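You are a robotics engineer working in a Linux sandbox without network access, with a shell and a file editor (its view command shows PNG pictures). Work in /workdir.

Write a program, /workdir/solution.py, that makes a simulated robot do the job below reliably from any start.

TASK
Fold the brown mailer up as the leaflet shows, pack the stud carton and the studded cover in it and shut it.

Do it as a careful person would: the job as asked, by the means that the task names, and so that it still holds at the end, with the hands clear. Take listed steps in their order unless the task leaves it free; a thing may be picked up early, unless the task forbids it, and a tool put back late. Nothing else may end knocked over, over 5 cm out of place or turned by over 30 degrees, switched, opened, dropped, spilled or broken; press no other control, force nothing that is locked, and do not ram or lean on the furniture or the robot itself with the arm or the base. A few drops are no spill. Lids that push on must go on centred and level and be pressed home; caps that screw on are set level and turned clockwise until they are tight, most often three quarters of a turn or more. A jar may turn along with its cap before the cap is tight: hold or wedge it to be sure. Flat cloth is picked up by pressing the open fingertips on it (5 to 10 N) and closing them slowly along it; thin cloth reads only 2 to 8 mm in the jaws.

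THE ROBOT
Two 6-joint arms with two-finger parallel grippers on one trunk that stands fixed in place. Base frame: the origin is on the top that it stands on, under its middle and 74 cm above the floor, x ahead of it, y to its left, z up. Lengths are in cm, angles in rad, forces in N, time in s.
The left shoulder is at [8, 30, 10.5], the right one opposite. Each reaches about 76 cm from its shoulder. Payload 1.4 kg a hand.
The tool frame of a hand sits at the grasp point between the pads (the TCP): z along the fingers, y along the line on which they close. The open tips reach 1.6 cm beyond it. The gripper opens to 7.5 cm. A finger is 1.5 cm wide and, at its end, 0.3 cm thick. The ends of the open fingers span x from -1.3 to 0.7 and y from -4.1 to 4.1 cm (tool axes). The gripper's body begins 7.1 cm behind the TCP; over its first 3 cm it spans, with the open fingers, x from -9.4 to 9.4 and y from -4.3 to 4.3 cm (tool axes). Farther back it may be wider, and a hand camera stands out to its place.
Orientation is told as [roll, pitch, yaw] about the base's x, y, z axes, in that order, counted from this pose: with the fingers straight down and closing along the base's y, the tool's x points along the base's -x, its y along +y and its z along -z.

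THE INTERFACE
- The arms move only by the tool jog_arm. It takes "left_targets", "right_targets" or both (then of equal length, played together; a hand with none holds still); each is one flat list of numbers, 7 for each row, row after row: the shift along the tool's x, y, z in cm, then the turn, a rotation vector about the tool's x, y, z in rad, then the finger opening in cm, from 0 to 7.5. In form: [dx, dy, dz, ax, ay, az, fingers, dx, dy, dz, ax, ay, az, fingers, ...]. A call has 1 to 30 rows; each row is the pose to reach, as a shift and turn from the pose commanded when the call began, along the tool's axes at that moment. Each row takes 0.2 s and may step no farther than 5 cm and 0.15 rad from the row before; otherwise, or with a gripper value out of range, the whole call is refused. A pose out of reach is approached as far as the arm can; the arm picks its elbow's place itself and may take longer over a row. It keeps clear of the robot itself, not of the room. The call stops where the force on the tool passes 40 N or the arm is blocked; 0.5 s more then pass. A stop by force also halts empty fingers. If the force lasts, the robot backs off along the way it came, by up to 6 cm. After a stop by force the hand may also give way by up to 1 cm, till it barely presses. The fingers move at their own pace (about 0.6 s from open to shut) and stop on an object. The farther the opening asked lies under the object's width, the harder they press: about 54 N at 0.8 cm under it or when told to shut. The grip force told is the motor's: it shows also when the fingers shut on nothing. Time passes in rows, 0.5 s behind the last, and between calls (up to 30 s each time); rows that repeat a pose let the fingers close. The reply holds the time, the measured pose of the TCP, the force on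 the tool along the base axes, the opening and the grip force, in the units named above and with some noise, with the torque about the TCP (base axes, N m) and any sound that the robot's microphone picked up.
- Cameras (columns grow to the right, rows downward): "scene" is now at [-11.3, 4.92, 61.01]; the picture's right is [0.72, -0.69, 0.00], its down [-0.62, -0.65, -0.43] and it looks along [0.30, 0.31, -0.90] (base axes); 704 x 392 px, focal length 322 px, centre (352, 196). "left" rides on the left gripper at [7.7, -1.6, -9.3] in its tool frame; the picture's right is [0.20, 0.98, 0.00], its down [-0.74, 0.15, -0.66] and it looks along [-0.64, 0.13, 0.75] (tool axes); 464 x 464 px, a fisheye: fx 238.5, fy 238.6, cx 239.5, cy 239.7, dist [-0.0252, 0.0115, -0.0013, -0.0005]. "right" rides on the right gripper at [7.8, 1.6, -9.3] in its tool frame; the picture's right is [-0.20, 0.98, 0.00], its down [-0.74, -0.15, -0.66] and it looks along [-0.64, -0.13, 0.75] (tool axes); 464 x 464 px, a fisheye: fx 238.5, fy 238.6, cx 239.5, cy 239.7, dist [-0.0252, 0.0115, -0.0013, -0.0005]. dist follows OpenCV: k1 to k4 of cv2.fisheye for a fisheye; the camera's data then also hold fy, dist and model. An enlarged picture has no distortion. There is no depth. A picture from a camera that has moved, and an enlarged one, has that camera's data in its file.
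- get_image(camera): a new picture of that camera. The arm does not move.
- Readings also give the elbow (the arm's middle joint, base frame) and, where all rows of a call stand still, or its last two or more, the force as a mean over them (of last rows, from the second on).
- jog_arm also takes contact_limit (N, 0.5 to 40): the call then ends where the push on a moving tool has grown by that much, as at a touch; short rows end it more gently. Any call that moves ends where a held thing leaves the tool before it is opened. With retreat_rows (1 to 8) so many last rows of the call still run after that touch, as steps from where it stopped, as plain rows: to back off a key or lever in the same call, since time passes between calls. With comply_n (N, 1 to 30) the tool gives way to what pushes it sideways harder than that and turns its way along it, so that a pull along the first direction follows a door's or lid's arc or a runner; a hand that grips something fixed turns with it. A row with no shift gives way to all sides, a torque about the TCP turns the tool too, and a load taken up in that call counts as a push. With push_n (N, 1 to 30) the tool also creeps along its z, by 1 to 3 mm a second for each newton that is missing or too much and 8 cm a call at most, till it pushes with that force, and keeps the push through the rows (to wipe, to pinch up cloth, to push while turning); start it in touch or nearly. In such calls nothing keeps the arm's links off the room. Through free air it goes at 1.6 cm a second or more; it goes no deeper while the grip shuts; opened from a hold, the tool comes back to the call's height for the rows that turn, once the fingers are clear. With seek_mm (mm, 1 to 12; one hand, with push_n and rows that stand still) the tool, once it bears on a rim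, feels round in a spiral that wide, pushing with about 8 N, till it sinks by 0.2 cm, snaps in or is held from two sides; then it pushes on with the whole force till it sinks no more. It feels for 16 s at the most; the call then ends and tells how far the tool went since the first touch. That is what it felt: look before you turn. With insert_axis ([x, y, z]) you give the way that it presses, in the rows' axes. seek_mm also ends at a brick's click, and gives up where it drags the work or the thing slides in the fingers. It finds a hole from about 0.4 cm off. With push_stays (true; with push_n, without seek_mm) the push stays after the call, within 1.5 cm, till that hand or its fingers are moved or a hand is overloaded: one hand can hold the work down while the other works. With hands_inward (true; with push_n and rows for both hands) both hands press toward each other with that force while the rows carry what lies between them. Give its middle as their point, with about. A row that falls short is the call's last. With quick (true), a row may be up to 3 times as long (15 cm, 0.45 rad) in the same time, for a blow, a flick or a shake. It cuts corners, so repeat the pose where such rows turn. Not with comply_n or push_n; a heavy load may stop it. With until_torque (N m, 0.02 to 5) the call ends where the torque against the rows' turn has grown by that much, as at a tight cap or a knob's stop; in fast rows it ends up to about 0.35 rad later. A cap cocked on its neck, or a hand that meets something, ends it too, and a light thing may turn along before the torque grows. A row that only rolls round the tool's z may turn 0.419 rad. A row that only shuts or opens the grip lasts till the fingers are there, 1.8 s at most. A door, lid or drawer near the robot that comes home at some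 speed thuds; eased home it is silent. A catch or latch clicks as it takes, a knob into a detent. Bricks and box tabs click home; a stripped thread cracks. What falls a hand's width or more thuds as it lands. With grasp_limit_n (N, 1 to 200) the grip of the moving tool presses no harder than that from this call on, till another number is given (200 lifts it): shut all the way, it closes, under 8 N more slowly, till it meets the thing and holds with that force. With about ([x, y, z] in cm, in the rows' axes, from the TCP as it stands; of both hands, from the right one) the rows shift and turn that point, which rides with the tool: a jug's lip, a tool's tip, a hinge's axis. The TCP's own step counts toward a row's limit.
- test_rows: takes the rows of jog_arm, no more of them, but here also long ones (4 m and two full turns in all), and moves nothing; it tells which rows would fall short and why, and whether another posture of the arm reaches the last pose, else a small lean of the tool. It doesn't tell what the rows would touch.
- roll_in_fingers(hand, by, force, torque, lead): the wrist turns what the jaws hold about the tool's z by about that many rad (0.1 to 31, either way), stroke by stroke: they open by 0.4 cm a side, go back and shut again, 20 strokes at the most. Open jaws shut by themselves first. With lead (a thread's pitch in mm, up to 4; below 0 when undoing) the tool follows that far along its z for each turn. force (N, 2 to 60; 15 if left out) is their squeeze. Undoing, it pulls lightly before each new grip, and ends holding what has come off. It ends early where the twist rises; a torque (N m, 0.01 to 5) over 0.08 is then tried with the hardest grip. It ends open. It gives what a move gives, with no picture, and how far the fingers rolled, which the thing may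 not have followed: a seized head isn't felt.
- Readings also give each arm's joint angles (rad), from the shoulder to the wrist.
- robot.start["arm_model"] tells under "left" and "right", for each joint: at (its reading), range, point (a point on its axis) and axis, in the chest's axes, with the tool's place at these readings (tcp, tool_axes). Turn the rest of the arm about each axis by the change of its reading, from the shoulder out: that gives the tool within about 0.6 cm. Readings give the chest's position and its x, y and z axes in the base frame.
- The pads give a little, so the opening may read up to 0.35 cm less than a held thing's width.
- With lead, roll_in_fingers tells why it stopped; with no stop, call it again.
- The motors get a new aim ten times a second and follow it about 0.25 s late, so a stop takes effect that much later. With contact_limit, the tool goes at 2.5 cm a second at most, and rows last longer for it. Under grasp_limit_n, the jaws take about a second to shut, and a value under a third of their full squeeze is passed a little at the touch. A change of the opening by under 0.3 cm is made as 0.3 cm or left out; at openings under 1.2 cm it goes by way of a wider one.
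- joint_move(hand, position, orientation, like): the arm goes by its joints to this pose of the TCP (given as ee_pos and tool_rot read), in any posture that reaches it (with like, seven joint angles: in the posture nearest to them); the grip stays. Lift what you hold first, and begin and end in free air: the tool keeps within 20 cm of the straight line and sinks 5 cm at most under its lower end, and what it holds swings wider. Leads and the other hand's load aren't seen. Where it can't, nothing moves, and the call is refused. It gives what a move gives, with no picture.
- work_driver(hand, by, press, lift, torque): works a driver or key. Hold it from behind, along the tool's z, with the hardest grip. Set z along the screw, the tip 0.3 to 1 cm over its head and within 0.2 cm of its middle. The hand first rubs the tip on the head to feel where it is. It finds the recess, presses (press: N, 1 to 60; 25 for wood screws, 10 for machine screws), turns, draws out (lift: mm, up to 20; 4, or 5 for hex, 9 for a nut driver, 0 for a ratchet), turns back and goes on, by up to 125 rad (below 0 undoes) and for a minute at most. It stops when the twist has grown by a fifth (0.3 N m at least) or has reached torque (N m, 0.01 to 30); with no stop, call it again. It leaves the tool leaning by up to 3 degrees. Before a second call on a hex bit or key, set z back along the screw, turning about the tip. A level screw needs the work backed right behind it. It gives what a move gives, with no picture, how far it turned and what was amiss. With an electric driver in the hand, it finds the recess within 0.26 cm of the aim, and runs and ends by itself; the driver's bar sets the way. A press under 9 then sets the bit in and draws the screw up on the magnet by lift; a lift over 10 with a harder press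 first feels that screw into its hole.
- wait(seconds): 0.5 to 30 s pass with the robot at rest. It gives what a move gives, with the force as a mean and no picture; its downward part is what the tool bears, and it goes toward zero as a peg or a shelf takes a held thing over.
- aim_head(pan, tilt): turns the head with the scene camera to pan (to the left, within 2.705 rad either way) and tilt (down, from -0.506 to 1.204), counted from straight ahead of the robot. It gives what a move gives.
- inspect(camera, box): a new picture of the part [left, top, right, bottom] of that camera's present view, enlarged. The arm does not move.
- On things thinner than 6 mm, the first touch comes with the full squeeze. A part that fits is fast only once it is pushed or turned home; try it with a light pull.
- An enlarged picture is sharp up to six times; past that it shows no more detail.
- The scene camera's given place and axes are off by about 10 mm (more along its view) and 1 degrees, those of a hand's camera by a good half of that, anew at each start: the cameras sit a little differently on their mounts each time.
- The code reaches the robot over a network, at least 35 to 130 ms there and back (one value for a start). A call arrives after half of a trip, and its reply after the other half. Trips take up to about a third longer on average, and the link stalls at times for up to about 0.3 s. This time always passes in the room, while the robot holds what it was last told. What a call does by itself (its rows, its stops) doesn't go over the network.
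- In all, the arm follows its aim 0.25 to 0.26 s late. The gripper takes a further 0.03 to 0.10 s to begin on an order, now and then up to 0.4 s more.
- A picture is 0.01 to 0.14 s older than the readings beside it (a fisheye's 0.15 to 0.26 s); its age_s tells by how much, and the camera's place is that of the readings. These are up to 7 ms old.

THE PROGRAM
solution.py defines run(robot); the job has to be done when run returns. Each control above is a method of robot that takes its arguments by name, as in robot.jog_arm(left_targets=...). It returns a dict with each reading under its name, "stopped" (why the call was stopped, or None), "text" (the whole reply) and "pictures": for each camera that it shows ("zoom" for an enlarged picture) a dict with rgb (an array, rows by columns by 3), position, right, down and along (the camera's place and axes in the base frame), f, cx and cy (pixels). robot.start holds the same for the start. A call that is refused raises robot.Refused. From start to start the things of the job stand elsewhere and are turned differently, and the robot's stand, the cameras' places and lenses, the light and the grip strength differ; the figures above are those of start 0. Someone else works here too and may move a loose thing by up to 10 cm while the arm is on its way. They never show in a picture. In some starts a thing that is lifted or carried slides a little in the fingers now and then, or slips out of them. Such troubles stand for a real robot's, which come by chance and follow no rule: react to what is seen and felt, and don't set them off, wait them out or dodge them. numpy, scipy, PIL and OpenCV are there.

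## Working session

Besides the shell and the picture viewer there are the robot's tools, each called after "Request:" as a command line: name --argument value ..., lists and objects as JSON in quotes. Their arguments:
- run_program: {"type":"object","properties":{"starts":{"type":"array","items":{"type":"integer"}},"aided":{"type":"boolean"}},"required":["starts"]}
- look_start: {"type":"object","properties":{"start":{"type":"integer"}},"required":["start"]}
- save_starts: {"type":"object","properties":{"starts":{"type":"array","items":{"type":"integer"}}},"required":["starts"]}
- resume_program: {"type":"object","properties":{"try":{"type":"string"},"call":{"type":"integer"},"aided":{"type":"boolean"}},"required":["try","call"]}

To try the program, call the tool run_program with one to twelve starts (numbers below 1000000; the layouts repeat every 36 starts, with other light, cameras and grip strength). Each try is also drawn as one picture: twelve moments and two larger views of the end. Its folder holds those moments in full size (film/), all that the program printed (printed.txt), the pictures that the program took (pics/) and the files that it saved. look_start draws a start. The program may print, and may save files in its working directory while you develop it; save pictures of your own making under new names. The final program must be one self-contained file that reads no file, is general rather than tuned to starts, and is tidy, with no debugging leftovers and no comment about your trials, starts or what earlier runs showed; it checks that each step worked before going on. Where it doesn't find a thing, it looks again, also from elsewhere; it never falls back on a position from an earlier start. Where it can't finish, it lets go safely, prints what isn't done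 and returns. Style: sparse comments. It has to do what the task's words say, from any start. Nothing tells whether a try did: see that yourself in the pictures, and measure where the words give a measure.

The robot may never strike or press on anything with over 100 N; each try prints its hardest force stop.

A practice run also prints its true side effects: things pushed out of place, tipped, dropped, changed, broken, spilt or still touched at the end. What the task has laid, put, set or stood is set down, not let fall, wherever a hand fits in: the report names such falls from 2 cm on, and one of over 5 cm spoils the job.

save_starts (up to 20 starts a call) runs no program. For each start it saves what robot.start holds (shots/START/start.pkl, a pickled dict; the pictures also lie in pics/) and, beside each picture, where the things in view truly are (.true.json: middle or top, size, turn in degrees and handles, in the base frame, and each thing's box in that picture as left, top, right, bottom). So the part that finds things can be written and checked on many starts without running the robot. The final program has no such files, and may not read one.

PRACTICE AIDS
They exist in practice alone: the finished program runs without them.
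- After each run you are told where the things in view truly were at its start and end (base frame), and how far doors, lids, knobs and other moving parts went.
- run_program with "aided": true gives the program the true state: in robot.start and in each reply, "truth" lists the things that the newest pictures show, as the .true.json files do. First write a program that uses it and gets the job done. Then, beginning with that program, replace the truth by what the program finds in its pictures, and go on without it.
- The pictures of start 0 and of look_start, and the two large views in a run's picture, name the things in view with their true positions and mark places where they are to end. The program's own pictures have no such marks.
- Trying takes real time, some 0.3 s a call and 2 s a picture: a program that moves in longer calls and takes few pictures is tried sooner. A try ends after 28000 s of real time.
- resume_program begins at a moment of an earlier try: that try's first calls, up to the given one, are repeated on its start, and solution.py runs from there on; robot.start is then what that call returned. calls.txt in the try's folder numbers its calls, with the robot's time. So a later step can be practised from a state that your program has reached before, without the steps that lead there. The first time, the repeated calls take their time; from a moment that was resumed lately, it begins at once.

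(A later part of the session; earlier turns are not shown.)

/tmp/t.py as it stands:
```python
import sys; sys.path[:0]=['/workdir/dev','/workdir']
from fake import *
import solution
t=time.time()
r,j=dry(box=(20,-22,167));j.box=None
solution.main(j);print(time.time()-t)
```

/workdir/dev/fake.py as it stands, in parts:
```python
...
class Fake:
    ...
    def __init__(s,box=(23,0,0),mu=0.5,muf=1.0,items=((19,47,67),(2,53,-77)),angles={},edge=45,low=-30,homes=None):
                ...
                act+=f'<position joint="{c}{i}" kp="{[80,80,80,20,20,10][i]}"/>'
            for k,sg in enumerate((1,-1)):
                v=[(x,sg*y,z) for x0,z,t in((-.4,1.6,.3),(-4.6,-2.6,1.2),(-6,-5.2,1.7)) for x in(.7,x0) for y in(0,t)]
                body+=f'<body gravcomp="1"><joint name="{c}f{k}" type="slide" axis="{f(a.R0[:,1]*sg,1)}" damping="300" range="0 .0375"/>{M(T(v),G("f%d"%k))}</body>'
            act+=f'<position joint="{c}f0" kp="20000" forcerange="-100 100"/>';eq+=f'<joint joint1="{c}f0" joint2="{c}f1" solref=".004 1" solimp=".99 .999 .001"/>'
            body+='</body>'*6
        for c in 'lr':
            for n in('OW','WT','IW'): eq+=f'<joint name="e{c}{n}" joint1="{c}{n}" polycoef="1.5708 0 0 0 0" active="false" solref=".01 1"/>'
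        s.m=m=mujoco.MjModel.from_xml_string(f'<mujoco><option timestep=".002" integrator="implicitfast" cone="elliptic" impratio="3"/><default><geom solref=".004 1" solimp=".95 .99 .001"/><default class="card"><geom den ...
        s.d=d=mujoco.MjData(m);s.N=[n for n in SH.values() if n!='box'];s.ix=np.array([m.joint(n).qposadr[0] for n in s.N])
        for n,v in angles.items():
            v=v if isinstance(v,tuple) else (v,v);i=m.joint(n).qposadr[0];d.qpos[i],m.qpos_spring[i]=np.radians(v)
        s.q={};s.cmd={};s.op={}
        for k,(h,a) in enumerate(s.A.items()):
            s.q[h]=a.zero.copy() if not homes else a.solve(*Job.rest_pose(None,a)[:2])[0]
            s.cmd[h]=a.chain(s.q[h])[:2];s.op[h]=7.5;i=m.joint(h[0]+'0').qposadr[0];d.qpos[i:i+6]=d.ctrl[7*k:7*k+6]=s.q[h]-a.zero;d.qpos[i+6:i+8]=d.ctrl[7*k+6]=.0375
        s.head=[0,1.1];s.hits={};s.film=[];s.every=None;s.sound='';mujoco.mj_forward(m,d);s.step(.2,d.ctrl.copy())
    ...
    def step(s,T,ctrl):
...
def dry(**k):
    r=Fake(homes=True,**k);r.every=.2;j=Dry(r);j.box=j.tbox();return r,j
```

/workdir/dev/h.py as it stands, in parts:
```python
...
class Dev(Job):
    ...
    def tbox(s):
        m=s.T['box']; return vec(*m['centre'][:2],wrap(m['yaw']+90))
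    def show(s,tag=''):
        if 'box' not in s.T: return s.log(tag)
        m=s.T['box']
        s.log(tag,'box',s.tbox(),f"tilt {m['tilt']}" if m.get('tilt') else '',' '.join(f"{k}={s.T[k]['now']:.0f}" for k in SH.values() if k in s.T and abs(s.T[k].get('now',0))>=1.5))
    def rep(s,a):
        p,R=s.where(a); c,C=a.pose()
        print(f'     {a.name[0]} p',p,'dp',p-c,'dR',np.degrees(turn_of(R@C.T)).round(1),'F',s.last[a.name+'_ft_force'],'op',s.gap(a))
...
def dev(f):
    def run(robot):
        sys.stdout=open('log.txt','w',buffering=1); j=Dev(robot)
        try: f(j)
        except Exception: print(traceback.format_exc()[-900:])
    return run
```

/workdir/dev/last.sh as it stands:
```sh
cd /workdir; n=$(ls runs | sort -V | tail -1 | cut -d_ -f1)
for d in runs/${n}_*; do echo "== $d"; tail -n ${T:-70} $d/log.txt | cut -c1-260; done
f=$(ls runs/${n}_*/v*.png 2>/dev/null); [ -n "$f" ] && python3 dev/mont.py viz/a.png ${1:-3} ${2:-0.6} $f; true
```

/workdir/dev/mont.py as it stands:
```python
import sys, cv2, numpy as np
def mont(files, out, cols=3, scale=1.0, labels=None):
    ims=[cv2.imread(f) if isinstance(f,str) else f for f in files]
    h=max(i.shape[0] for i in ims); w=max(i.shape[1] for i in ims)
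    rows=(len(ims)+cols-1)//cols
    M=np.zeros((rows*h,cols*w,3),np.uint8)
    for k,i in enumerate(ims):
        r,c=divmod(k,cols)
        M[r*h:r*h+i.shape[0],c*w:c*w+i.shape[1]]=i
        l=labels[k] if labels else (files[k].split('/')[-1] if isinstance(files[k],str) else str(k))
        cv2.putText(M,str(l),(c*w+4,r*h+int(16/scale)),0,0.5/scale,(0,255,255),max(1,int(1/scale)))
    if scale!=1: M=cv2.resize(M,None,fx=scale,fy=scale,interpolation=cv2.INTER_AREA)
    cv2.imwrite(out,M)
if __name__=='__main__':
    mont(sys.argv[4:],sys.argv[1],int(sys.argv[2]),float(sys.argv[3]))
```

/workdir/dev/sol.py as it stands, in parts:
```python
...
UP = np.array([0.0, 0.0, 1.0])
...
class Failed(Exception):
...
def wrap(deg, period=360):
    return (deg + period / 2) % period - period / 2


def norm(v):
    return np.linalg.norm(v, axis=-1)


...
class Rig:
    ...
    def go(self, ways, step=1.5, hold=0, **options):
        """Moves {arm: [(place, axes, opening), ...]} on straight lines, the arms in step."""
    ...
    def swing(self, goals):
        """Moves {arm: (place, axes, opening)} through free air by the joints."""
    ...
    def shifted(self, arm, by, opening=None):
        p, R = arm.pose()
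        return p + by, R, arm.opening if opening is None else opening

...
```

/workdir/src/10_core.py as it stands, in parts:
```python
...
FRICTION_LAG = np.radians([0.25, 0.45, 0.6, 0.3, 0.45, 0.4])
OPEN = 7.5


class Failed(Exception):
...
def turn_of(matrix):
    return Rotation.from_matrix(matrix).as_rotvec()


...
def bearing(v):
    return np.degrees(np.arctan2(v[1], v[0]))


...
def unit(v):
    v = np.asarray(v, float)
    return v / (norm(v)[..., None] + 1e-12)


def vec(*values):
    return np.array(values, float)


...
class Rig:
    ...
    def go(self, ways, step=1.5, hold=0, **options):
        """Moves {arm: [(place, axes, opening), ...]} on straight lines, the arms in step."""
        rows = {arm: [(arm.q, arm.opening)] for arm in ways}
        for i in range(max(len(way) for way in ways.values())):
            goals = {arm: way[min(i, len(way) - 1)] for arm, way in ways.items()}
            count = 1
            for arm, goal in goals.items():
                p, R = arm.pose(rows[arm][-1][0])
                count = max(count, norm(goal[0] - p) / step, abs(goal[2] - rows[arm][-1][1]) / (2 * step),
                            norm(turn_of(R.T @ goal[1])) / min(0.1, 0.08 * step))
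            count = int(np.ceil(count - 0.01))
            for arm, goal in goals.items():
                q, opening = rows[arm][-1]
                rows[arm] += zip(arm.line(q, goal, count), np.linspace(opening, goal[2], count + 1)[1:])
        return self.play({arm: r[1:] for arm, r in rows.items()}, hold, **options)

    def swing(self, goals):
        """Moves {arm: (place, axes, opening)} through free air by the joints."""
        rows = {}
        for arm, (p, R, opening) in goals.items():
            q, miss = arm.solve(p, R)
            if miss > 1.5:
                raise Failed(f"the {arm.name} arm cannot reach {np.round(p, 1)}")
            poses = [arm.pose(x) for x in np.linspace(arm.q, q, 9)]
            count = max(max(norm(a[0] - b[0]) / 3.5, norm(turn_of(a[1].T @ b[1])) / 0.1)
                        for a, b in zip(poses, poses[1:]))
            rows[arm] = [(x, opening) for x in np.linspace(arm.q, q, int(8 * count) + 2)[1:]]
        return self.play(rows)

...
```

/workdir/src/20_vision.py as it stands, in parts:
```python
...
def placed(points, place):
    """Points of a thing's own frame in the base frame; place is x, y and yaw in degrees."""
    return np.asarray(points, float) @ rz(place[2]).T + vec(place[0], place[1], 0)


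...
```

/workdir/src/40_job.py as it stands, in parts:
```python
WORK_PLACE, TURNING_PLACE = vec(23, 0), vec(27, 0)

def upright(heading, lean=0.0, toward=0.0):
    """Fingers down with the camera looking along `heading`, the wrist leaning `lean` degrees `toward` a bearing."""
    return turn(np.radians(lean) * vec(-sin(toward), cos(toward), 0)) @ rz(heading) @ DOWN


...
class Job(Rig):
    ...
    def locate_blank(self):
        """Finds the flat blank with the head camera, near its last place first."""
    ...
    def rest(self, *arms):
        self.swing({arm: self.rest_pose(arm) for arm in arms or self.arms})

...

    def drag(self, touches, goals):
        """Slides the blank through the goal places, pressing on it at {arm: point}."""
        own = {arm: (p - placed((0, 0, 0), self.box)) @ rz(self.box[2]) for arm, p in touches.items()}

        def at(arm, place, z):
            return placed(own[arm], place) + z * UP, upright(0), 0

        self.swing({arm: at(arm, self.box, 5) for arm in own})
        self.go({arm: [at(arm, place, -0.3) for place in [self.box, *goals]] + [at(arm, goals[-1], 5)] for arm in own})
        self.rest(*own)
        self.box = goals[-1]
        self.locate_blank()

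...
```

```bash
sh /workdir/dev/last.sh 2 0.8
```

```text
== runs/019_start0
[3] blank 0.9978149214193757 [ 21.   1. 168.]
[3] [ 20.13   1.14 166.62] box [ 20.1   1.5 167. ]  
[37] MARK [ 19.51   1.15 166.78] t=60 box [ 20.1   1.5 167. ]  
[ 0.    0.02 -0.01  0.01  0.01  0.04 -0.16 -0.06 -0.36  0.   -0.02 -0.    0.06 -0.2  -0.51  0.   -0.   -0.  ]
[-0.    0.    0.01  0.03  0.01 -0.05  0.63  0.03 -0.39 -0.01 -0.02 -0.    0.22 -0.26  0.4  -0.    0.   -0.  ]
[ 1.88  0.29 -0.63  0.    0.01  0.01]
0.944903007449369
11
[42] blank 1.053301175490042 [ 27.   2. 189.]
[42] [ 27.18   1.89 189.55] box [  27.8    1.7 -170. ]  
[47] blank 1.0827584266662598 [ 25.   1. 210.]
[47] [ 25.58   0.9  208.54] box [  26.2    0.7 -151. ]  
[52] blank 1.139599084854126 [ 24.   0. 234.]
[52] [ 24.    -0.38 234.16] box [  24.6   -0.6 -126. ]  
[57] blank 1.0836790023502967 [ 23.  -1. 252.]
[57] [ 22.61  -1.2  253.14] box [  23.2   -1.4 -107. ]  
[62] blank 1.0648722648620605 [ 22.  -2. 276.]
[62] [ 22.29  -1.74 275.56] box [ 22.9  -1.9 -84. ]  
[67] blank 1.1122167110443115 [ 22.  -2. 297.]
[67] [ 21.37  -1.9  298.08] box [ 21.9  -2.  -62. ]  
[72] blank 1.1365835666656494 [ 21.  -1. 318.]
[72] [ 20.52  -1.61 318.69] box [ 21.1  -1.7 -41. ]  
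[77] blank 1.137052297592163 [ 21.  -2. 330.]
[77] [ 20.97  -1.27 329.19] box [ 21.5  -1.4 -31. ]  
[82] blank 1.1272351741790771 [ 21.  -2. 336.]
[82] [ 21.1   -1.24 334.34] box [ 21.7  -1.3 -26. ]  
Traceback (most recent call last):
  File "/workdir/dev/h.py", line 60, in run
    try: f(j)
         ~^^^
  File "solution.py", line 7, in main
    j.square_blank()
    ~~~~~~~~~~~~~~^^
  File "/workdir/dev/sol.py", line 504, in square_blank
    raise Failed("the mailer could not be laid square")
sol.Failed: the mailer could not be laid square

== runs/019_start8
[3] blank 1.1157508123488653 [ 28.  22. 174.]
[3] [ 28.09  22.04 173.92] box [ 26.9  20.3 173. ]  
[37] MARK [ 27.02  20.67 173.49] t=56 box [ 26.9  20.3 173. ]  
[-0.    0.    0.01  0.01 -0.    0.01  0.51  0.4  -0.16 -0.   -0.    0.   -0.32  0.05  0.81  0.   -0.   -0.  ]
[ 0.    0.    0.01 -0.02  0.01 -0.07  0.43  0.68 -0.09 -0.01 -0.01  0.   -0.57  0.04  0.25  0.01 -0.   -0.  ]
[-0.75 -0.07 -0.68  0.01  0.   -0.  ]
1.3105283741774463
11
[42] blank 1.0988932946905556 [ 27.  12. 168.]
[42] [ 26.83  11.47 166.38] box [ 27.   11.3 166. ]  
[47] blank 1.1005527691422616 [ 27.   8. 162.]
[47] [ 26.88   7.82 163.3 ] box [ 27.    7.7 163. ]  
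[52] blank 1.0988251871294867 [ 27.   6. 162.]
[52] [ 26.96   5.44 161.16] box [ 27.1   5.3 161. ]  
[57] blank 1.0143342457533697 [ 27.   3. 183.]
[57] [ 26.68   2.87 182.63] box [  26.8    2.7 -178. ]  
[62] blank 1.120796104531298 [ 29.   2. 213.]
[62] [ 29.38   1.6  212.56] box [  29.5    1.4 -148. ]  
[67] blank 1.145082950592041 [ 30.   1. 228.]
[67] [ 29.22   1.21 229.38] box [  29.4    1.  -131. ]  
[72] blank 1.1432507038116455 [ 29.   1. 246.]
[72] [ 29.04   0.86 246.81] box [  29.2    0.7 -113. ]  
[77] blank 1.1223219633102417 [ 29.   0. 264.]
[77] [ 28.45   0.42 264.71] box [ 28.6   0.3 -95. ]  
[82] blank 1.1310912370681763 [ 29.   0. 282.]
[82] [ 28.97   0.41 281.18] box [ 29.2   0.3 -79. ]  
Traceback (most recent call last):
  File "/workdir/dev/h.py", line 60, in run
    try: f(j)
         ~^^^
  File "solution.py", line 7, in main
    j.square_blank()
    ~~~~~~~~~~~~~~^^
  File "/workdir/dev/sol.py", line 504, in square_blank
    raise Failed("the mailer could not be laid square")
sol.Failed: the mailer could not be laid square
```

```bash
cd /workdir; cp solution.py dev/s_prep.py; cat > solution.py <<'E'
import sys; sys.path.insert(0,'/workdir/dev')
from h import *
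def main(j):
    a=j.left
    for k,(z,op,lean) in enumerate([(-.3,0,0),(-1.2,0,0),(-2.5,0,0),(-1.2,5,0),(-1.2,0,25),(-1.2,0,-25)]):
        j.box=j.tbox(); p=placed((0,0,0),j.box); sg=1 if k%2==0 else -1
        R=upright(0,abs(lean),90 if lean*sg>0 else -90)
        j.swing({a:(p+3*UP,R,op)})
        j.go({a:[(p+z*UP,R,op)]}); j.show(f'{z} {op} {lean}'); j.rep(a)
        for d in (4,8):
            j.go({a:[(p+[0,sg*d,z],R,op)]}); j.rep(a); j.show()
        j.go({a:[j.shifted(a,4*UP)]})
run=dev(main)
E
```

```text
(no output)
```

Request:
resume_program --try "019_start0" --call 37 --aided true

```text
start 0: the program ran to its end; ended at 100 s after 30 calls; force stops 0; side effects: none; picture: runs/020_start0/film.png
truly, at the start (base frame, cm): brown mailer middle [20.1, 1.5, 0.2], turned 77.0 degrees; stud carton middle [19.0, 47.0, 1.0], turned 67.0 degrees; brown mailer inside top [19.7, 1.6, 0.3], turned 77.0 degrees; studded cover middle [1.9, 53.4, 0.9], turned -77.0 degrees; brown mailer right inner wall middle [24.7, 21.6, 0.2], turned to 0.0 degrees (shut 90.0, open 0.0); brown mailer right front ear middle [31.9, 12.4, 0.2], turned to -0.0 degrees (shut 90.0, open 0.0); brown mailer right wall top middle [24.0, 18.4, 0.2], turned to 0.0 degrees (shut 90.0, open 0.0); brown mailer left front ear middle [26.0, -13.4, 0.2], turned to -0.0 degrees (shut 90.0, open 0.0); brown mailer right outer wall middle [23.2, 15.1, 0.2], turned to 0.0 degrees (shut 90.0, open 0.0); brown mailer left inner wall middle [15.5, -18.6, 0.2], turned to 0.0 degrees (shut 90.0, open 0.0); brown mailer left wall top middle [16.2, -15.3, 0.2], turned to 0.0 degrees (shut 90.0, open 0.0); brown mailer right back ear middle [14.2, 16.5, 0.2], turned to 0.0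 degrees (shut 90.0, open 0.0); brown mailer left outer wall middle [17.0, -12.0, 0.2], turned to 0.0 degrees (shut 90.0, open 0.0); brown mailer front wall middle [29.0, -0.5, 0.2], turned to 0.0 degrees (shut 90.0, open 0.0); brown mailer right lid wing middle [4.9, 17.3, 0.2], turned to 0.0 degrees (shut 90.0, open 0.0); brown mailer left back ear middle [8.3, -9.3, 0.2], turned to 0.0 degrees (shut 90.0, open 0.0)
truly, at the end (base frame, cm): brown mailer middle [20.4, -4.3, 0.2], turned 78.0 degrees; stud carton middle [19.0, 47.0, 1.0], turned 67.0 degrees; brown mailer inside top [20.0, -4.2, 0.3], turned 78.0 degrees; studded cover middle [1.9, 53.4, 0.9], turned -77.0 degrees; brown mailer front wall middle [29.4, -6.2, 0.2], turned to 0.1 degrees (shut 90.0, open 0.0); brown mailer back wall middle [11.3, -2.5, 0.2], turned to 0.0 degrees (shut 90.0, open 0.0); brown mailer right outer wall middle [23.2, 9.3, 0.2], turned to 0.0 degrees (shut 90.0, open 0.0); brown mailer right front ear middle [31.9, 6.8, 0.2], turned to 0.0 degrees (shut 90.0, open 0.0); brown mailer right back ear middle [14.2, 10.5, 0.2], turned to 0.2 degrees (shut 90.0, open 0.0); brown mailer left outer wall middle [17.6, -17.9, 0.2], turned to 0.0 degrees (shut 90.0, open 0.0); brown mailer right wall top middle [23.9, 12.6, 0.2], turned to 0.0 degrees (shut 90.0, open 0.0); brown mailer left front ear middle [26.6, -19.1, 0.2], turned to 0.0 degrees (shut 90.0, open 0.0); brown mailer left back ear middle [8.8, -15.4, 0.2], turned to 0.2 degrees (shut 90.0, open 0.0); brown mailer lid middle [2.5, -0.6, 0.2], turned to -0.0 degrees (shut 90.0, open 0.0); brown mailer left wall top middle [16.9, -21.3, 0.2], turned to -0.0 degrees (shut 90.0, open 0.0); brown mailer right inner wall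 middle [24.5, 15.9, 0.2], turned to 0.0 degrees (shut 90.0, open 0.0)
truly, parts that move: brown mailer right inner wall turns from 90 (shut) to 0 (open) degrees: 0 at the start, 0 to 0 on the way, 0 at the end; brown mailer right front ear turns from 90 (shut) to 0 (open) degrees: -0 at the start, -0 to -0 on the way, 0 at the end; brown mailer right wall top turns from 90 (shut) to 0 (open) degrees: 0 at the start, 0 to 0 on the way, 0 at the end; brown mailer left front ear turns from 90 (shut) to 0 (open) degrees: -0 at the start, -0 to -0 on the way, 0 at the end; brown mailer right outer wall turns from 90 (shut) to 0 (open) degrees: 0 at the start, 0 to 0.1 on the way, 0 at the end; brown mailer left inner wall turns from 90 (shut) to 0 (open) degrees: 0 at the start, 0 to 0 on the way, 0 at the end; brown mailer left wall top turns from 90 (shut) to 0 (open) degrees: 0 at the start, 0 to 0 on the way, -0 at the end; brown mailer right back ear turns from 90 (shut) to 0 (open) degrees: 0 at the start, 0 to 0.2 on the way, 0.2 at the end
```

```bash
sh /workdir/dev/last.sh 2 0.8
```

```text
== runs/020_start0
[39] -0.3 0 0 box [ 20.1   1.5 167. ]  
     l p [19.96  1.45  0.23] dp [-0.14 -0.05  0.53] dR [-0.3  0.2 -0.1] F [0.4, 0.1, 6.0] op 0.0
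     l p [20.33  4.05  0.22] dp [ 0.23 -1.45  0.52] dR [-3.2 -0.2  0.3] F [2.6, -5.3, 2.9] op 0.0
[40]  box [ 20.2   2.8 168. ]  
     l p [20.43  7.98  0.25] dp [ 0.33 -1.52  0.55] dR [-3.4 -0.6  0.3] F [3.2, -4.3, 4.7] op 0.0
[41]  box [ 20.2   5.2 170. ]  
[44] -1.2 0 0 box [ 20.1   5.3 170. ]  
     l p [19.9   5.09  0.19] dp [-0.2  -0.21  1.39] dR [-0.5  0.6 -0.1] F [2.2, -0.5, 13.1] op 0.0
     l p [19.53  3.38  0.22] dp [-0.57  2.08  1.42] dR [ 3.7  1.1 -0.2] F [0.3, 6.9, 12.6] op 0.0
[45]  box [ 19.9   4.  169. ]  
     l p [19.46 -0.25  0.21] dp [-0.64  2.45  1.41] dR [ 4.4  1.3 -0.2] F [-1.0, 7.1, 7.5] op 0.0
[46]  box [ 19.8   0.9 168. ]  
[49] -2.5 0 0 box [ 19.8   0.6 168. ]  
     l p [19.61  0.57  0.13] dp [-0.19 -0.03  2.63] dR [-0.9  0.3 -0.3] F [2.2, 0.8, 17.9] op 0.0
     l p [19.89  0.91  0.14] dp [ 0.09 -3.69  2.64] dR [-9.3  0.3 -0.1] F [-2.0, -4.2, 11.1] op 0.0
[50]  box [ 19.8   0.6 168. ]  
     l p [20.64  3.43  0.14] dp [ 0.84 -5.17  2.64] dR [-12.6  -1.    0.2] F [0.8, -6.4, 13.3] op 0.0
[51]  box [ 20.5   2.6 169. ]  
[54] -1.2 5 0 box [ 20.2   4.7 170. ]  
     l p [19.89  4.53  0.18] dp [-0.31 -0.17  1.38] dR [-0.4  0.7  0.2] F [1.8, -2.4, 13.4] op 4.97
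     l p [19.65  2.05  0.29] dp [-0.55  1.35  1.49] dR [ 2.   1.4 -0.2] F [-0.7, 5.2, 7.7] op 4.93
[55]  box [ 20.1   2.7 169. ]  
     l p [19.62 -1.98  0.27] dp [-0.58  1.32  1.47] dR [ 1.9  1.2 -0.2] F [-1.5, 6.8, 5.7] op 4.93
[56]  box [ 20.1  -0.7 167. ]  
[59] -1.2 0 25 box [ 20.2  -1.5 167. ]  
     l p [20.14 -1.44  0.27] dp [ 0.04 -0.64  1.47] dR [-2.5 -0.3 -0.6] F [0.0, 4.0, 9.6] op 0.0
     l p [20.53  1.35  0.3 ] dp [ 0.43 -1.85  1.5 ] dR [-5.1 -0.6 -0.7] F [1.8, -2.5, 4.6] op 0.0
[60]  box [ 20.3   0.5 168. ]  
     l p [20.66  5.13  0.25] dp [ 0.56 -2.07  1.45] dR [-5.3 -0.9 -0.5] F [2.2, -3.6, 2.6] op 0.0
[61]  box [ 20.4   3.6 170. ]  
[64] -1.2 0 -25 box [ 20.4   3.5 170. ]  
     l p [20.34  3.49  0.26] dp [ 0.14 -0.61  1.46] dR [-2.  -0.4 -0.2] F [-1.5, 1.2, 7.1] op 0.0
     l p [20.6  -0.62  0.24] dp [ 0.4  -0.72  1.44] dR [-2.4 -0.5  0.3] F [-0.9, 4.7, 6.6] op 0.0
[65]  box [ 20.5  -0.5 170. ]  
     l p [20.58 -4.62  0.31] dp [ 0.38 -0.72  1.51] dR [-2.2 -0.5  0. ] F [-1.1, 4.6, 5.4] op 0.0
[66]  box [ 20.4  -4.3 168. ]  
```

```bash
cd /workdir; python3 - <<'E'
s=open('src/40_job.py').read()
i=s.index('    def drag(')
s=s[:i]+'''    def drag(self, touches, goal):
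        """Slides the blank toward a place, pressing on it at {arm: point of the blank}."""
        def at(arm, place, z):
            return placed(touches[arm], place) + z * UP, upright(0), 2.5

        way = max(norm(placed(p, goal) - placed(p, self.box)) for p in touches.values())
        beyond = self.box + (goal - self.box) * (1.15 + 1.5 / max(way, 1))  # the fingers slip and trail
        self.swing({arm: at(arm, self.box, 5) for arm in touches})
        self.go({arm: [at(arm, place, -1) for place in np.linspace(self.box, beyond, 7)] + [at(arm, beyond, 5)]
                 for arm in touches})
        self.rest(*touches)
        self.box = goal
        self.locate_blank()
        self.show(f"{goal} {self.box}")

    def square_blank(self):
        """Brings the blank between the arms with its lid away from the robot."""
        for _ in range(14):
            x, y, yaw = self.box
            swing = wrap(-yaw - 100) + 100
            goal = WORK_PLACE if abs(swing) < 100 else TURNING_PLACE
            if norm(self.box[:2] - goal) < 1.2 and abs(swing) < 4:
                return
            if abs(y) > 5 or abs(x - goal[0]) > 4:
                forward = x < goal[0] - 4
                self.drag({self.left if y > 0 else self.right: (0, 0, 0)}, vec(goal[0], y if forward else 0, yaw))
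                continue
            axis = wrap(yaw + np.clip(swing, -12, 12), 90) - np.clip(swing, -12, 12)
            swing = np.clip(swing, -45 - axis, 45 - axis)
            spot = rz(axis - yaw)[:, 1] * [9.5, 13, 0]
            self.drag({arm: arm.side * spot for arm in self.arms}, vec(*goal, yaw + swing))
        raise Failed("the mailer could not be laid square")

'''
s=s.replace('vec(27, 0)','vec(25.5, 0)')
open('src/40_job.py','w').write(s)
E
cp dev/s_prep.py solution.py; sed -i 's/; print(j.left.fit.*//' solution.py; python3 /tmp/t.py | grep -v 'hits\|blank' | tail -12
```

```text
[39] t=47.7 [ 19.98 -22.01 166.97] box [ 20. -22. 167.]  
[44] t=55.4 [ 25.5  -22.01 166.97] [ 25.82 -22.   167.67] box [ 25.8 -22.  167.7]  
[49] t=67.7 [ 25.5    0.   167.67] [ 26.34   0.35 179.09] box [ 26.4   0.4 179.2]  
[54] t=78.4 [ 25.5   0.  225. ] [ 25.98  -0.66 219.05] box [  26.    -0.6 -140.9]  
[59] t=91.3 [ 25.5   0.  315. ] [ 26.33   0.25 278.92] box [ 26.4   0.3 -81.1]  
[64] t=102.4 [ 23.   0. 315.] [ 23.4   -0.13 298.32] box [ 23.4  -0.1 -61.6]  lFE=2
[69] t=112.3 [ 23.   0. 315.] [ 22.62  -0.57 304.3 ] box [ 22.6  -0.5 -55.6]  lFE=2
[74] t=123.2 [ 23.   0. 360.] [ 23.93  -0.74 352.4 ] box [23.9 -0.7 -7.5]  lFE=2
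[79] t=132.1 [ 23.   0. 360.] [ 23.53  -0.45 355.35] box [23.5 -0.4 -4.6]  lFE=2
[84] t=141.0 [ 23.   0. 360.] [ 23.41  -0.32 356.38] box [23.4 -0.3 -3.5]  lFE=2
[130] t=201.4 [ 23.43  -0.34 356.44] box [23.4 -0.3 -3.5]  lFE=2
48.99997401237488
```

Request:
run_program --starts '[0,13]' --aided true

```text
start 0: the program ran to its end; ended at 243 s after 107 calls; force stops 2, the hardest at 40 N; side effects: none; picture: runs/021_start0/film.png
truly, at the start (base frame, cm): brown mailer middle [20.1, 1.5, 0.2], turned 77.0 degrees; stud carton middle [19.0, 47.0, 1.0], turned 67.0 degrees; brown mailer inside top [19.7, 1.6, 0.3], turned 77.0 degrees; studded cover middle [1.9, 53.4, 0.9], turned -77.0 degrees; brown mailer right inner wall middle [24.7, 21.6, 0.2], turned to 0.0 degrees (shut 90.0, open 0.0); brown mailer right front ear middle [31.9, 12.4, 0.2], turned to -0.0 degrees (shut 90.0, open 0.0); brown mailer right wall top middle [24.0, 18.4, 0.2], turned to 0.0 degrees (shut 90.0, open 0.0); brown mailer left front ear middle [26.0, -13.4, 0.2], turned to -0.0 degrees (shut 90.0, open 0.0); brown mailer right outer wall middle [23.2, 15.1, 0.2], turned to 0.0 degrees (shut 90.0, open 0.0); brown mailer left inner wall middle [15.5, -18.6, 0.2], turned to 0.0 degrees (shut 90.0, open 0.0); brown mailer left wall top middle [16.2, -15.3, 0.2], turned to 0.0 degrees (shut 90.0, open 0.0); brown mailer right back ear middle [14.2, 16.5, 0.2], turned to 0.0 degrees (shut 90.0, open 0.0); brown mailer left outer wall middle [17.0, -12.0, 0.2], turned to 0.0 degrees (shut 90.0, open 0.0); brown mailer front wall middle [29.0, -0.5, 0.2], turned to 0.0 degrees (shut 90.0, open 0.0); brown mailer right lid wing middle [4.9, 17.3, 0.2],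 turned to 0.0 degrees (shut 90.0, open 0.0); brown mailer left back ear middle [8.3, -9.3, 0.2], turned to 0.0 degrees (shut 90.0, open 0.0)
truly, at the end (base frame, cm): brown mailer middle [23.5, -0.7, 0.2], turned -96.0 degrees; stud carton middle [19.0, 47.0, 1.0], turned 67.0 degrees; brown mailer inside top [23.9, -0.7, 0.3], turned -96.0 degrees; studded cover middle [1.9, 53.4, 0.9], turned -77.0 degrees; brown mailer right inner wall middle [21.2, -21.2, 0.2], turned to -0.0 degrees (shut 90.0, open 0.0); brown mailer left inner wall middle [25.9, 19.8, 0.2], turned to -0.0 degrees (shut 90.0, open 0.0); brown mailer right wall top middle [21.6, -17.9, 0.2], turned to 0.3 degrees (shut 90.0, open 0.0); brown mailer left wall top middle [25.5, 16.5, 0.2], turned to 0.4 degrees (shut 90.0, open 0.0); brown mailer right back ear middle [31.1, -14.9, 0.2], turned to 0.4 degrees (shut 90.0, open 0.0); brown mailer right outer wall middle [22.0, -14.5, 0.2], turned to 0.0 degrees (shut 90.0, open 0.0); brown mailer left outer wall middle [25.1, 13.1, 0.2], turned to -0.0 degrees (shut 90.0, open 0.0); brown mailer left front ear middle [16.0, 13.5, 0.2], turned to 0.7 degrees (shut 90.0, open 0.0); brown mailer right lid wing middle [40.4, -14.7, 0.2], turned to 0.4 degrees (shut 90.0, open 0.0); brown mailer left back ear middle [34.0, 11.4, 0.2], turned to 0.4 degrees (shut 90.0, open 0.0); brown mailer right front ear middle [13.0, -12.8, 0.2], turned to 0.1 degrees (shut 90.0, open 0.0); brown mailer left lid wing middle [43.1, 9.1, 0.2], turned to 0.2 degrees (shut 90.0, open 0.0)
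truly, parts that move: brown mailer right inner wall turns from 90 (shut) to 0 (open) degrees: 0 at the start, 0 to 0 on the way, -0 at the end; brown mailer right front ear turns from 90 (shut) to 0 (open) degrees: -0 at the start, -0 to 0.1 on the way, 0.1 at the end; brown mailer right wall top turns from 90 (shut) to 0 (open) degrees: 0 at the start, 0 to 0.5 on the way, 0.3 at the end; brown mailer left front ear turns from 90 (shut) to 0 (open) degrees: -0 at the start, -0 to 0.7 on the way, 0.7 at the end; brown mailer right outer wall turns from 90 (shut) to 0 (open) degrees: 0 at the start, 0 to 0.1 on the way, 0 at the end; brown mailer left inner wall turns from 90 (shut) to 0 (open) degrees: 0 at the start, 0 to 0 on the way, -0 at the end; brown mailer left wall top turns from 90 (shut) to 0 (open) degrees: 0 at the start, 0 to 0.5 on the way, 0.4 at the end; brown mailer right back ear turns from 90 (shut) to 0 (open) degrees: 0 at the start, 0 to 0.4 on the way, 0.4 at the end

start 13: the program ran to its end; ended at 273 s after 140 calls; force stops 0; side effects: none; picture: runs/021_start13/film.png
truly, at the start (base frame, cm): brown mailer middle [21.8, 1.4, 0.2], turned 79.0 degrees; stud carton middle [9.1, 60.9, 1.0], turned -2.0 degrees; brown mailer inside top [21.4, 1.5, 0.3], turned 79.0 degrees; studded cover middle [19.3, 36.6, 0.9], turned -129.0 degrees; brown mailer left front ear middle [28.2, -13.3, 0.2], turned to -0.0 degrees (shut 90.0, open 0.0); brown mailer left inner wall middle [17.9, -18.8, 0.2], turned to 0.0 degrees (shut 90.0, open 0.0); brown mailer left wall top middle [18.6, -15.6, 0.2], turned to 0.0 degrees (shut 90.0, open 0.0); brown mailer left outer wall middle [19.2, -12.2, 0.2], turned to 0.0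 degrees (shut 90.0, open 0.0); brown mailer front wall middle [30.8, -0.3, 0.2], turned to 0.0 degrees (shut 90.0, open 0.0); brown mailer left back ear middle [10.4, -9.9, 0.2], turned to 0.0 degrees (shut 90.0, open 0.0); brown mailer right inner wall middle [25.6, 21.7, 0.2], turned to 0.0 degrees (shut 90.0, open 0.0); brown mailer back wall middle [12.7, 3.1, 0.2], turned to -0.0 degrees (shut 90.0, open 0.0); brown mailer right front ear middle [33.2, 12.7, 0.2], turned to -0.0 degrees (shut 90.0, open 0.0); brown mailer right wall top middle [25.0, 18.4, 0.2], turned to 0.0 degrees (shut 90.0, open 0.0)
truly, at the end (base frame, cm): brown mailer middle [23.4, -0.7, 0.2], turned -94.0 degrees; stud carton middle [9.1, 60.9, 1.0], turned -2.0 degrees; brown mailer inside top [23.8, -0.8, 0.3], turned -94.0 degrees; studded cover middle [19.3, 36.6, 0.9], turned -129.0 degrees; brown mailer right inner wall middle [21.8, -21.3, 0.2], turned to -0.0 degrees (shut 90.0, open 0.0); brown mailer left inner wall middle [25.0, 19.8, 0.2], turned to -0.0 degrees (shut 90.0, open 0.0); brown mailer right wall top middle [22.1, -18.0, 0.2], turned to 0.7 degrees (shut 90.0, open 0.0); brown mailer left wall top middle [24.7, 16.5, 0.2], turned to 0.4 degrees (shut 90.0, open 0.0); brown mailer right outer wall middle [22.3, -14.6, 0.2], turned to 0.0 degrees (shut 90.0, open 0.0); brown mailer right back ear middle [31.4, -14.6, 0.2], turned to 0.5 degrees (shut 90.0, open 0.0); brown mailer left outer wall middle [24.4, 13.1, 0.2], turned to -0.0 degrees (shut 90.0, open 0.0); brown mailer left front ear middle [15.4, 13.2, 0.2], turned to 0.9 degrees (shut 90.0, open 0.0); brown mailer left back ear middle [33.4, 11.8, 0.2], turned to 0.4 degrees (shut 90.0, open 0.0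); brown mailer right lid wing middle [40.8, -14.0, 0.2], turned to 0.4 degrees (shut 90.0, open 0.0); brown mailer right front ear middle [13.3, -13.2, 0.2], turned to 0.8 degrees (shut 90.0, open 0.0); brown mailer left lid wing middle [42.6, 9.8, 0.2], turned to 0.3 degrees (shut 90.0, open 0.0)
truly, parts that move: brown mailer left front ear turns from 90 (shut) to 0 (open) degrees: -0 at the start, -0 to 0.9 on the way, 0.9 at the end; brown mailer left inner wall turns from 90 (shut) to 0 (open) degrees: 0 at the start, 0 to 0 on the way, -0 at the end; brown mailer left wall top turns from 90 (shut) to 0 (open) degrees: 0 at the start, 0 to 0.7 on the way, 0.4 at the end; brown mailer left outer wall turns from 90 (shut) to 0 (open) degrees: 0 at the start, 0 to 0.1 on the way, -0 at the end; brown mailer front wall turns from 90 (shut) to 0 (open) degrees: 0 at the start, -0.1 to 0.2 on the way, 0.1 at the end; brown mailer left back ear turns from 90 (shut) to 0 (open) degrees: 0 at the start, 0 to 0.4 on the way, 0.4 at the end; brown mailer right inner wall turns from 90 (shut) to 0 (open) degrees: 0 at the start, 0 to 0 on the way, -0 at the end; brown mailer back wall turns from 90 (shut) to 0 (open) degrees: -0 at the start, -0.1 to 0.1 on the way, 0.1 at the end
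```

```bash
sh /workdir/dev/last.sh 2 0.8 | grep -v blank
```

```text
== runs/021_start0
[3] [ 20.09   1.11 166.62] box [ 20.1   1.5 167. ]  
[37] MARK [ 19.47   1.12 166.81] t=60 box [ 20.1   1.5 167. ]  
[42] [ 25.5    1.12 166.81] [ 23.47   1.46 166.83] box [ 24.    1.5 167. ]  
[47] [ 25.5   0.  225. ] [ 24.5   -1.49 207.06] box [  25.    -1.7 -153. ]  
[52] [ 25.5   0.  225. ] [ 24.71  -1.13 215.9 ] box [  25.2   -1.4 -144. ]  
[57] [ 25.5   0.  315. ] [ 23.99  -2.02 261.12] box [ 24.4  -2.2 -99. ]  
[62] [ 23.   0. 315.] [ 22.3   -1.48 284.59] box [ 22.7  -1.6 -75. ]  
   [64] STOP stopped in row 6 (right hand): the force on the tool passed its limit at 40 N (the readings are from after the stop); the commanded pose is now the measured one
[67] [ 23.   0. 315.] [ 22.3   -1.58 284.5 ] box [ 22.7  -1.7 -75. ]  
[72] [ 23.   0. 315.] [ 22.22  -1.46 293.56] box [ 22.6  -1.6 -66. ]  
[77] [ 23.   0. 315.] [ 22.17  -1.32 297.65] box [ 22.6  -1.4 -62. ]  
[82] [ 23.   0. 315.] [ 22.24  -1.19 300.74] box [ 22.6  -1.3 -59. ]  
   [84] STOP stopped in row 5 (left hand): the force on the tool passed its limit at 40 N (the readings are from after the stop); the commanded pose is now the measured one
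[87] [ 23.   0. 315.] [ 22.22  -1.15 300.71] box [ 22.6  -1.2 -59. ]  
[92] [ 23.   0. 315.] [ 22.23  -1.14 302.53] box [ 22.6  -1.2 -57. ]  
[97] [ 23.   0. 315.] [ 22.27  -1.09 303.82] box [ 22.6  -1.2 -56. ]  
[102] [ 23.   0. 360.] [ 23.55  -0.91 351.35] box [23.9 -1.  -9. ]  
[107] [ 23.   0. 360.] [ 23.26  -0.63 353.53] box [23.5 -0.7 -6. ]  
Traceback (most recent call last):
  File "/workdir/dev/h.py", line 60, in run
    try: f(j)
         ~^^^
  File "solution.py", line 7, in main
    raise Failed("the mailer could not be laid square")
sol.Failed: the mailer could not be laid square

== runs/021_start13
[3] [ 23.12   1.32 169.17] box [ 21.8   1.4 169. ]  
[37] MARK [ 21.78   1.37 169.38] t=58 box [ 21.8   1.4 169. ]  
[42] [ 25.5   0.  225. ] [ 24.27  -1.28 207.51] box [  24.5   -1.8 -153. ]  
[47] [ 25.5   0.  225. ] [ 24.89  -1.   218.91] box [  25.1   -1.5 -141. ]  
[52] [ 25.5   0.  315. ] [ 25.95  -0.7  259.38] box [  26.2   -1.1 -101. ]  
[57] [ 25.5   0.  315. ] [ 25.64  -0.49 280.74] box [ 25.9  -0.9 -80. ]  
[62] [ 23.   0. 315.] [ 23.98   0.46 294.6 ] box [ 24.2   0.  -66. ]  
[67] [ 23.   0. 315.] [ 23.19  -0.   301.55] box [ 23.5  -0.4 -59. ]  
[72] [ 23.   0. 315.] [ 22.89  -0.22 306.27] box [ 23.1  -0.6 -54. ]  
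[77] [ 23.   0. 360.] [ 23.83  -0.85 350.35] box [ 24.   -1.2 -10. ]  
[82] [ 23.   0. 360.] [ 23.41  -0.53 353.93] box [23.6 -0.9 -7. ]  
[87] [ 23.   0. 360.] [ 23.3   -0.45 355.05] box [23.5 -0.8 -5. ]  
[92] [ 23.   0. 360.] [ 23.18  -0.36 356.09] box [23.4 -0.7 -4. ]  
[138] MARK [ 23.37  -0.63 355.98] t=269 box [23.4 -0.7 -4. ]  
```

View /workdir/viz/a.png

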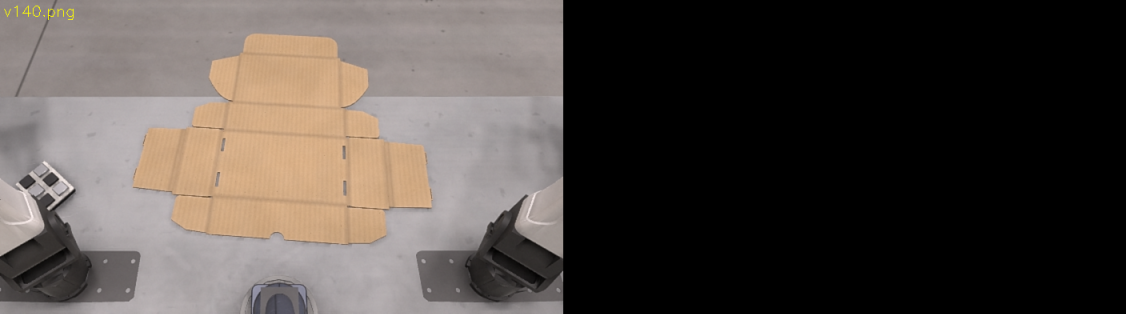

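```bash
cd /workdir; python3 - <<'E'
s=open('src/40_job.py').read()
i=s.index('    def drag(')
s=s[:i]+'''    def drag(self, touches, goal):
        """Slides the blank toward a place, pressing on it at {arm: point of the blank}."""
        def at(arm, place, z, step=1.5):
            heading = 0.5 * (place[2] - (self.box[2] + goal[2]) / 2)
            return placed(touches[arm], place) + z * UP, upright(heading), 0, step

        self.swing({arm: at(arm, self.box, 5) for arm in touches})
        self.go({arm: [at(arm, self.box, 1), at(arm, self.box, -1, TOUCH),
                       *(at(arm, place, -1) for place in np.linspace(self.box, goal, 7)[1:]), at(arm, goal, 5)]
                 for arm in touches})
        self.rest(*touches)
        self.box = goal
        self.locate_blank()
        self.show(f"{goal} {self.box}")

    def square_blank(self):
        """Brings the blank between the arms, lid away. Strokes overshoot, as the fingers slip and trail."""
        spots = [vec(x, y, 0) * side for x, y in [(9.5, 0), (8.7, 12.5), (0, 14), (-8.7, 12.5)] for side in (1, -1)]
        for _ in range(16):
            x, y, yaw = self.box
            swing = wrap(-yaw - 100) + 100
            shift = (WORK_PLACE if abs(swing) < 110 else TURNING_PLACE) - self.box[:2]
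            if norm(shift) < 1.5 and abs(swing) < 5:
                return
            if norm(shift) > 5:
                shift[1] *= shift[0] < 4  # first out from the leaflet's foot
                shift = 1.1 * shift + 1.5 * unit(shift)
                self.drag({self.left if y > 0 else self.right: (3, 0, 0)}, self.box + [*shift, 0])
                continue
            swing = np.clip(1.3 * swing + np.clip(3 * swing, -10, 10), -100, 100)
            spot = min(spots, key=lambda p: abs(wrap(bearing(p) + yaw + 0.4 * swing - 90)))
            begin = wrap(bearing(spot) + yaw - 90)
            self.drag({arm: arm.side * spot for arm in self.arms},
                      self.box + [*(1.5 * shift), np.clip(swing, -60 - begin, 60 - begin)])
        raise Failed("the mailer could not be laid square")

'''
open('src/40_job.py','w').write(s)
s=open('src/10_core.py').read()
s=s.replace('''OPEN = 7.5
''','''OPEN = 7.5
TOUCH = 0.4  # cm a row while meeting something hard
''').replace('''        """Moves {arm: [(place, axes, opening), ...]} on straight lines, the arms in step."""''','''        """Moves {arm: [(place, axes, opening[, step]), ...]} on straight lines, the arms in step."""''').replace('''                count = max(count, norm(goal[0] - p) / step, abs(goal[2] - rows[arm][-1][1]) / (2 * step),
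                            norm(turn_of(R.T @ goal[1])) / min(0.1, 0.08 * step))''','''                pace = (*goal, step)[3]
                count = max(count, norm(goal[0] - p) / pace, abs(goal[2] - rows[arm][-1][1]) / (2 * pace),
                            norm(turn_of(R.T @ goal[1])) / min(0.1, 0.1 * pace))''').replace('for arm, (p, R, opening) in goals.items():','for arm, (p, R, opening, *_) in goals.items():')
open('src/10_core.py','w').write(s)
s=open('dev/fake.py').read()
s=s.replace('low=-30','low=0').replace('edge=45','edge=37').replace('''name="table" friction="{mu}"''','''name="table" friction=".7"''')
open('dev/fake.py','w').write(s)
E
python3 /tmp/t.py | grep -v 'hits\|blank' | tail -12; ls runs/002_start0/pics | head -30; ls viz
```

```text
[5] t=0.9 [ 19.99 -22.   166.99] box [ 20. -22. 167.]  
[39] t=47.7 [ 19.98 -22.01 166.97] box [ 20. -22. 167.]  
[44] t=56.6 [ 27.55 -22.01 166.97] [ 24.38 -22.11 167.55] box [ 24.4 -22.1 167.6]  
[49] t=69.7 [ 25.69   3.71 167.55] [ 25.42  -3.78 171.64] box [ 25.4  -3.8 171.7]  
[55] t=85.1 [ 25.54   1.89 271.64] [ 26.54   0.03 247.11] box [  26.6    0.  -112.9]  
[60] t=97.2 [ 24.98  -0.02 330.  ] [ 25.93  -0.29 254.31] box [  25.9   -0.3 -105.6]  
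[65] t=109.1 [ 21.54   0.14 330.  ] [ 25.4    0.82 262.81] box [ 25.4   0.8 -97.2]  rBE=2
[71] t=124.5 [ 21.8   -0.41 362.81] [ 22.38  -0.7  332.39] box [ 22.4  -0.7 -27.5]  lFE=4 rBE=3
[76] t=135.8 [ 23.31   0.35 378.28] [23.29 -0.77 -2.16] box [23.3 -0.8 -2.1]  lFE=4 rBE=3
[122] t=191.2 [23.31 -0.79 -2.04] box [23.3 -0.8 -2.1]  lFE=4 rBE=3
39.73897194862366
000_left.json
000_left.png
000_right.json
000_right.png
000_scene.json
000_scene.png
a.png
b.png
```

```bash
cd /workdir; cat > /tmp/t.py <<'E'
import sys; sys.path[:0]=['/workdir/dev','/workdir']
from fake import *
for yaw in (150,180,215):
    r,j=dry(box=(25,0,yaw))
    def loc(): j.box=j.tbox()
    j.locate_blank=loc
    j.square_blank()
E
python3 /tmp/t.py | cut -c1-250
```

```text
[3] t=13.3 [ 25.75   0.   240.  ] [  25.8   -0.4 -144.7] box [  25.8   -0.4 -144.7]  
        hits r.f0/lOW:14.6 r.f1/lOW:12.1 l.f0/rOW:15.6 l.f1/rOW:12.6
[6] t=25.8 [ 25.35   0.2  -44.7 ] [  26.7   -0.6 -130.1] box [  26.7   -0.6 -130.1]  
        hits l.f0/FW:12.9 l.f1/FW:4.6 r.f0/BW:14.4 r.f1/BW:23.1 l.f0/floor:24.0 r.f0/floor:19.6 r.f1/floor:18.9
[9] t=38.9 [ 24.9   0.3 -30.1] [  26.9   -0.4 -116.9] box [  26.9   -0.4 -116.9]  
        hits l.f0/FW:17.7 l.f1/FW:4.9 r.f0/BW:8.0 r.f1/BW:13.9 l.f0/floor:20.5 r.f0/floor:14.3 r.f1/floor:5.8
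[12] t=51.2 [ 24.8   0.2 -30. ] [  26.8    0.  -106.6] box [  26.8    0.  -106.6]  
        hits l.f0/FW:9.0 l.f1/FW:5.3 r.f0/BW:13.6 r.f1/BW:8.0 l.f0/floor:23.5 l.f1/floor:5.9 r.f0/floor:8.3 r.f1/floor:3.0
[15] t=63.9 [ 21.1   0.  -30. ] [ 25.9   1.9 -95. ] box [ 25.9   1.9 -95. ]  rBE=2
        hits l.f0/FW:9.5 l.f1/FW:5.7 r.f0/BW:15.0 r.f1/BW:6.2 l.f0/floor:17.0 l.f0/rOW:15.7
[19] t=79.3 [21.55 -0.95  5.  ] [ 22.   -0.9 -23.4] box [ 22.   -0.9 -23.4]  lFE=4 rBE=3
        hits r.f1/rBE:12.6 l.f0/lFE:7.2 l.f1/lFE:4.3 r.f0/rBE:8.0 l.f1/FW:6.1 l.f0/FW:15.5 r.f0/BW:10.3 r.f1/BW:11.7
[22] t=90.6 [23.5   0.45 17.02] [23.3 -0.7 -2.2] box [23.3 -0.7 -2.2]  lFE=4 rBE=3
        hits l.f0/lOW:13.4 l.f1/lOW:6.1 r.f0/rOW:16.4 r.f1/rOW:15.0
[3] t=13.3 [ 25.75   0.   -85.16] [  25.8   -0.8 -102.9] box [  25.8   -0.8 -102.9]  
        hits l.f0/rFE:9.8 l.f1/rFE:6.8 r.f0/lBE:11.6 r.f1/lBE:13.5 r.f0/lOW:16.6 l.f1/rOW:14.8 r.f1/lOW:10.5 l.f0/rOW:17.6
[6] t=25.2 [ 21.6   0.4 -30. ] [ 25.2   0.7 -92.9] box [ 25.2   0.7 -92.9]  rBE=2
        hits l.f0/FW:11.0 l.f1/FW:5.5 r.f0/BW:24.4 r.f1/BW:7.8 l.f0/floor:14.4 l.f1/floor:3.9
[10] t=40.4 [21.9  -0.35  7.1 ] [ 22.5  -0.7 -22.6] box [ 22.5  -0.7 -22.6]  lFE=4 rBE=4
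        hits r.f1/rBE:12.4 l.f0/lFE:6.4 l.f1/lFE:4.4 r.f0/rBE:8.5 l.f1/FW:7.1 l.f0/FW:14.9 r.f0/BW:23.3 r.f1/BW:12.3
[13] t=51.5 [23.25  0.35 16.78] [23.3 -0.6 -2.1] box [23.3 -0.6 -2.1]  lFE=4 rBE=4
        hits l.f0/lOW:11.5 l.f1/lOW:6.1 r.f0/rOW:12.1 r.f1/rOW:10.8
[3] t=12.5 [ 25.75   0.   -45.  ] [  25.8   -0.4 -130.1] box [  25.8   -0.4 -130.1]  
        hits l.f0/FW:15.2 l.f1/FW:3.7 r.f0/BW:10.8 r.f1/BW:24.0 l.f0/floor:13.4 r.f0/floor:12.4 r.f1/floor:11.8
[6] t=24.8 [ 25.35   0.2  -30.1 ] [  26.3   -0.5 -116.8] box [  26.3   -0.5 -116.8]  
        hits l.f0/FW:17.7 l.f1/FW:5.0 r.f0/BW:17.6 r.f1/BW:17.3 l.f0/floor:23.6 l.f1/floor:7.4 r.f0/floor:34.9 r.f1/floor:4.1
[9] t=37.1 [ 25.1    0.25 -30.  ] [  26.2   -0.4 -107.4] box [  26.2   -0.4 -107.4]  
        hits l.f0/FW:13.2 l.f1/FW:5.4 r.f0/BW:16.5 r.f1/BW:17.4 l.f0/floor:25.7 r.f0/floor:25.7
[12] t=49.0 [ 21.4   0.2 -30. ] [ 25.5   1.5 -95.5] box [ 25.5   1.5 -95.5]  rBE=2
        hits l.f0/FW:13.3 l.f1/FW:5.7 r.f0/BW:14.8 r.f1/BW:9.2 l.f0/floor:26.5 l.f1/floor:3.3
[16] t=64.4 [21.75 -0.75  4.5 ] [ 22.1  -0.9 -24.6] box [ 22.1  -0.9 -24.6]  lFE=4 rBE=3
        hits r.f1/rBE:12.4 l.f0/lFE:6.9 l.f1/lFE:4.3 r.f0/rBE:8.2 l.f1/FW:6.7 l.f0/FW:14.8 r.f0/BW:10.0 r.f1/BW:12.1
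[19] t=75.7 [23.45  0.45 17.38] [23.4 -0.8 -2. ] box [23.4 -0.8 -2. ]  lFE=4 rBE=3
        hits l.f0/lOW:13.2 l.f1/lOW:6.0 r.f0/rOW:18.5 r.f1/rOW:12.3
```

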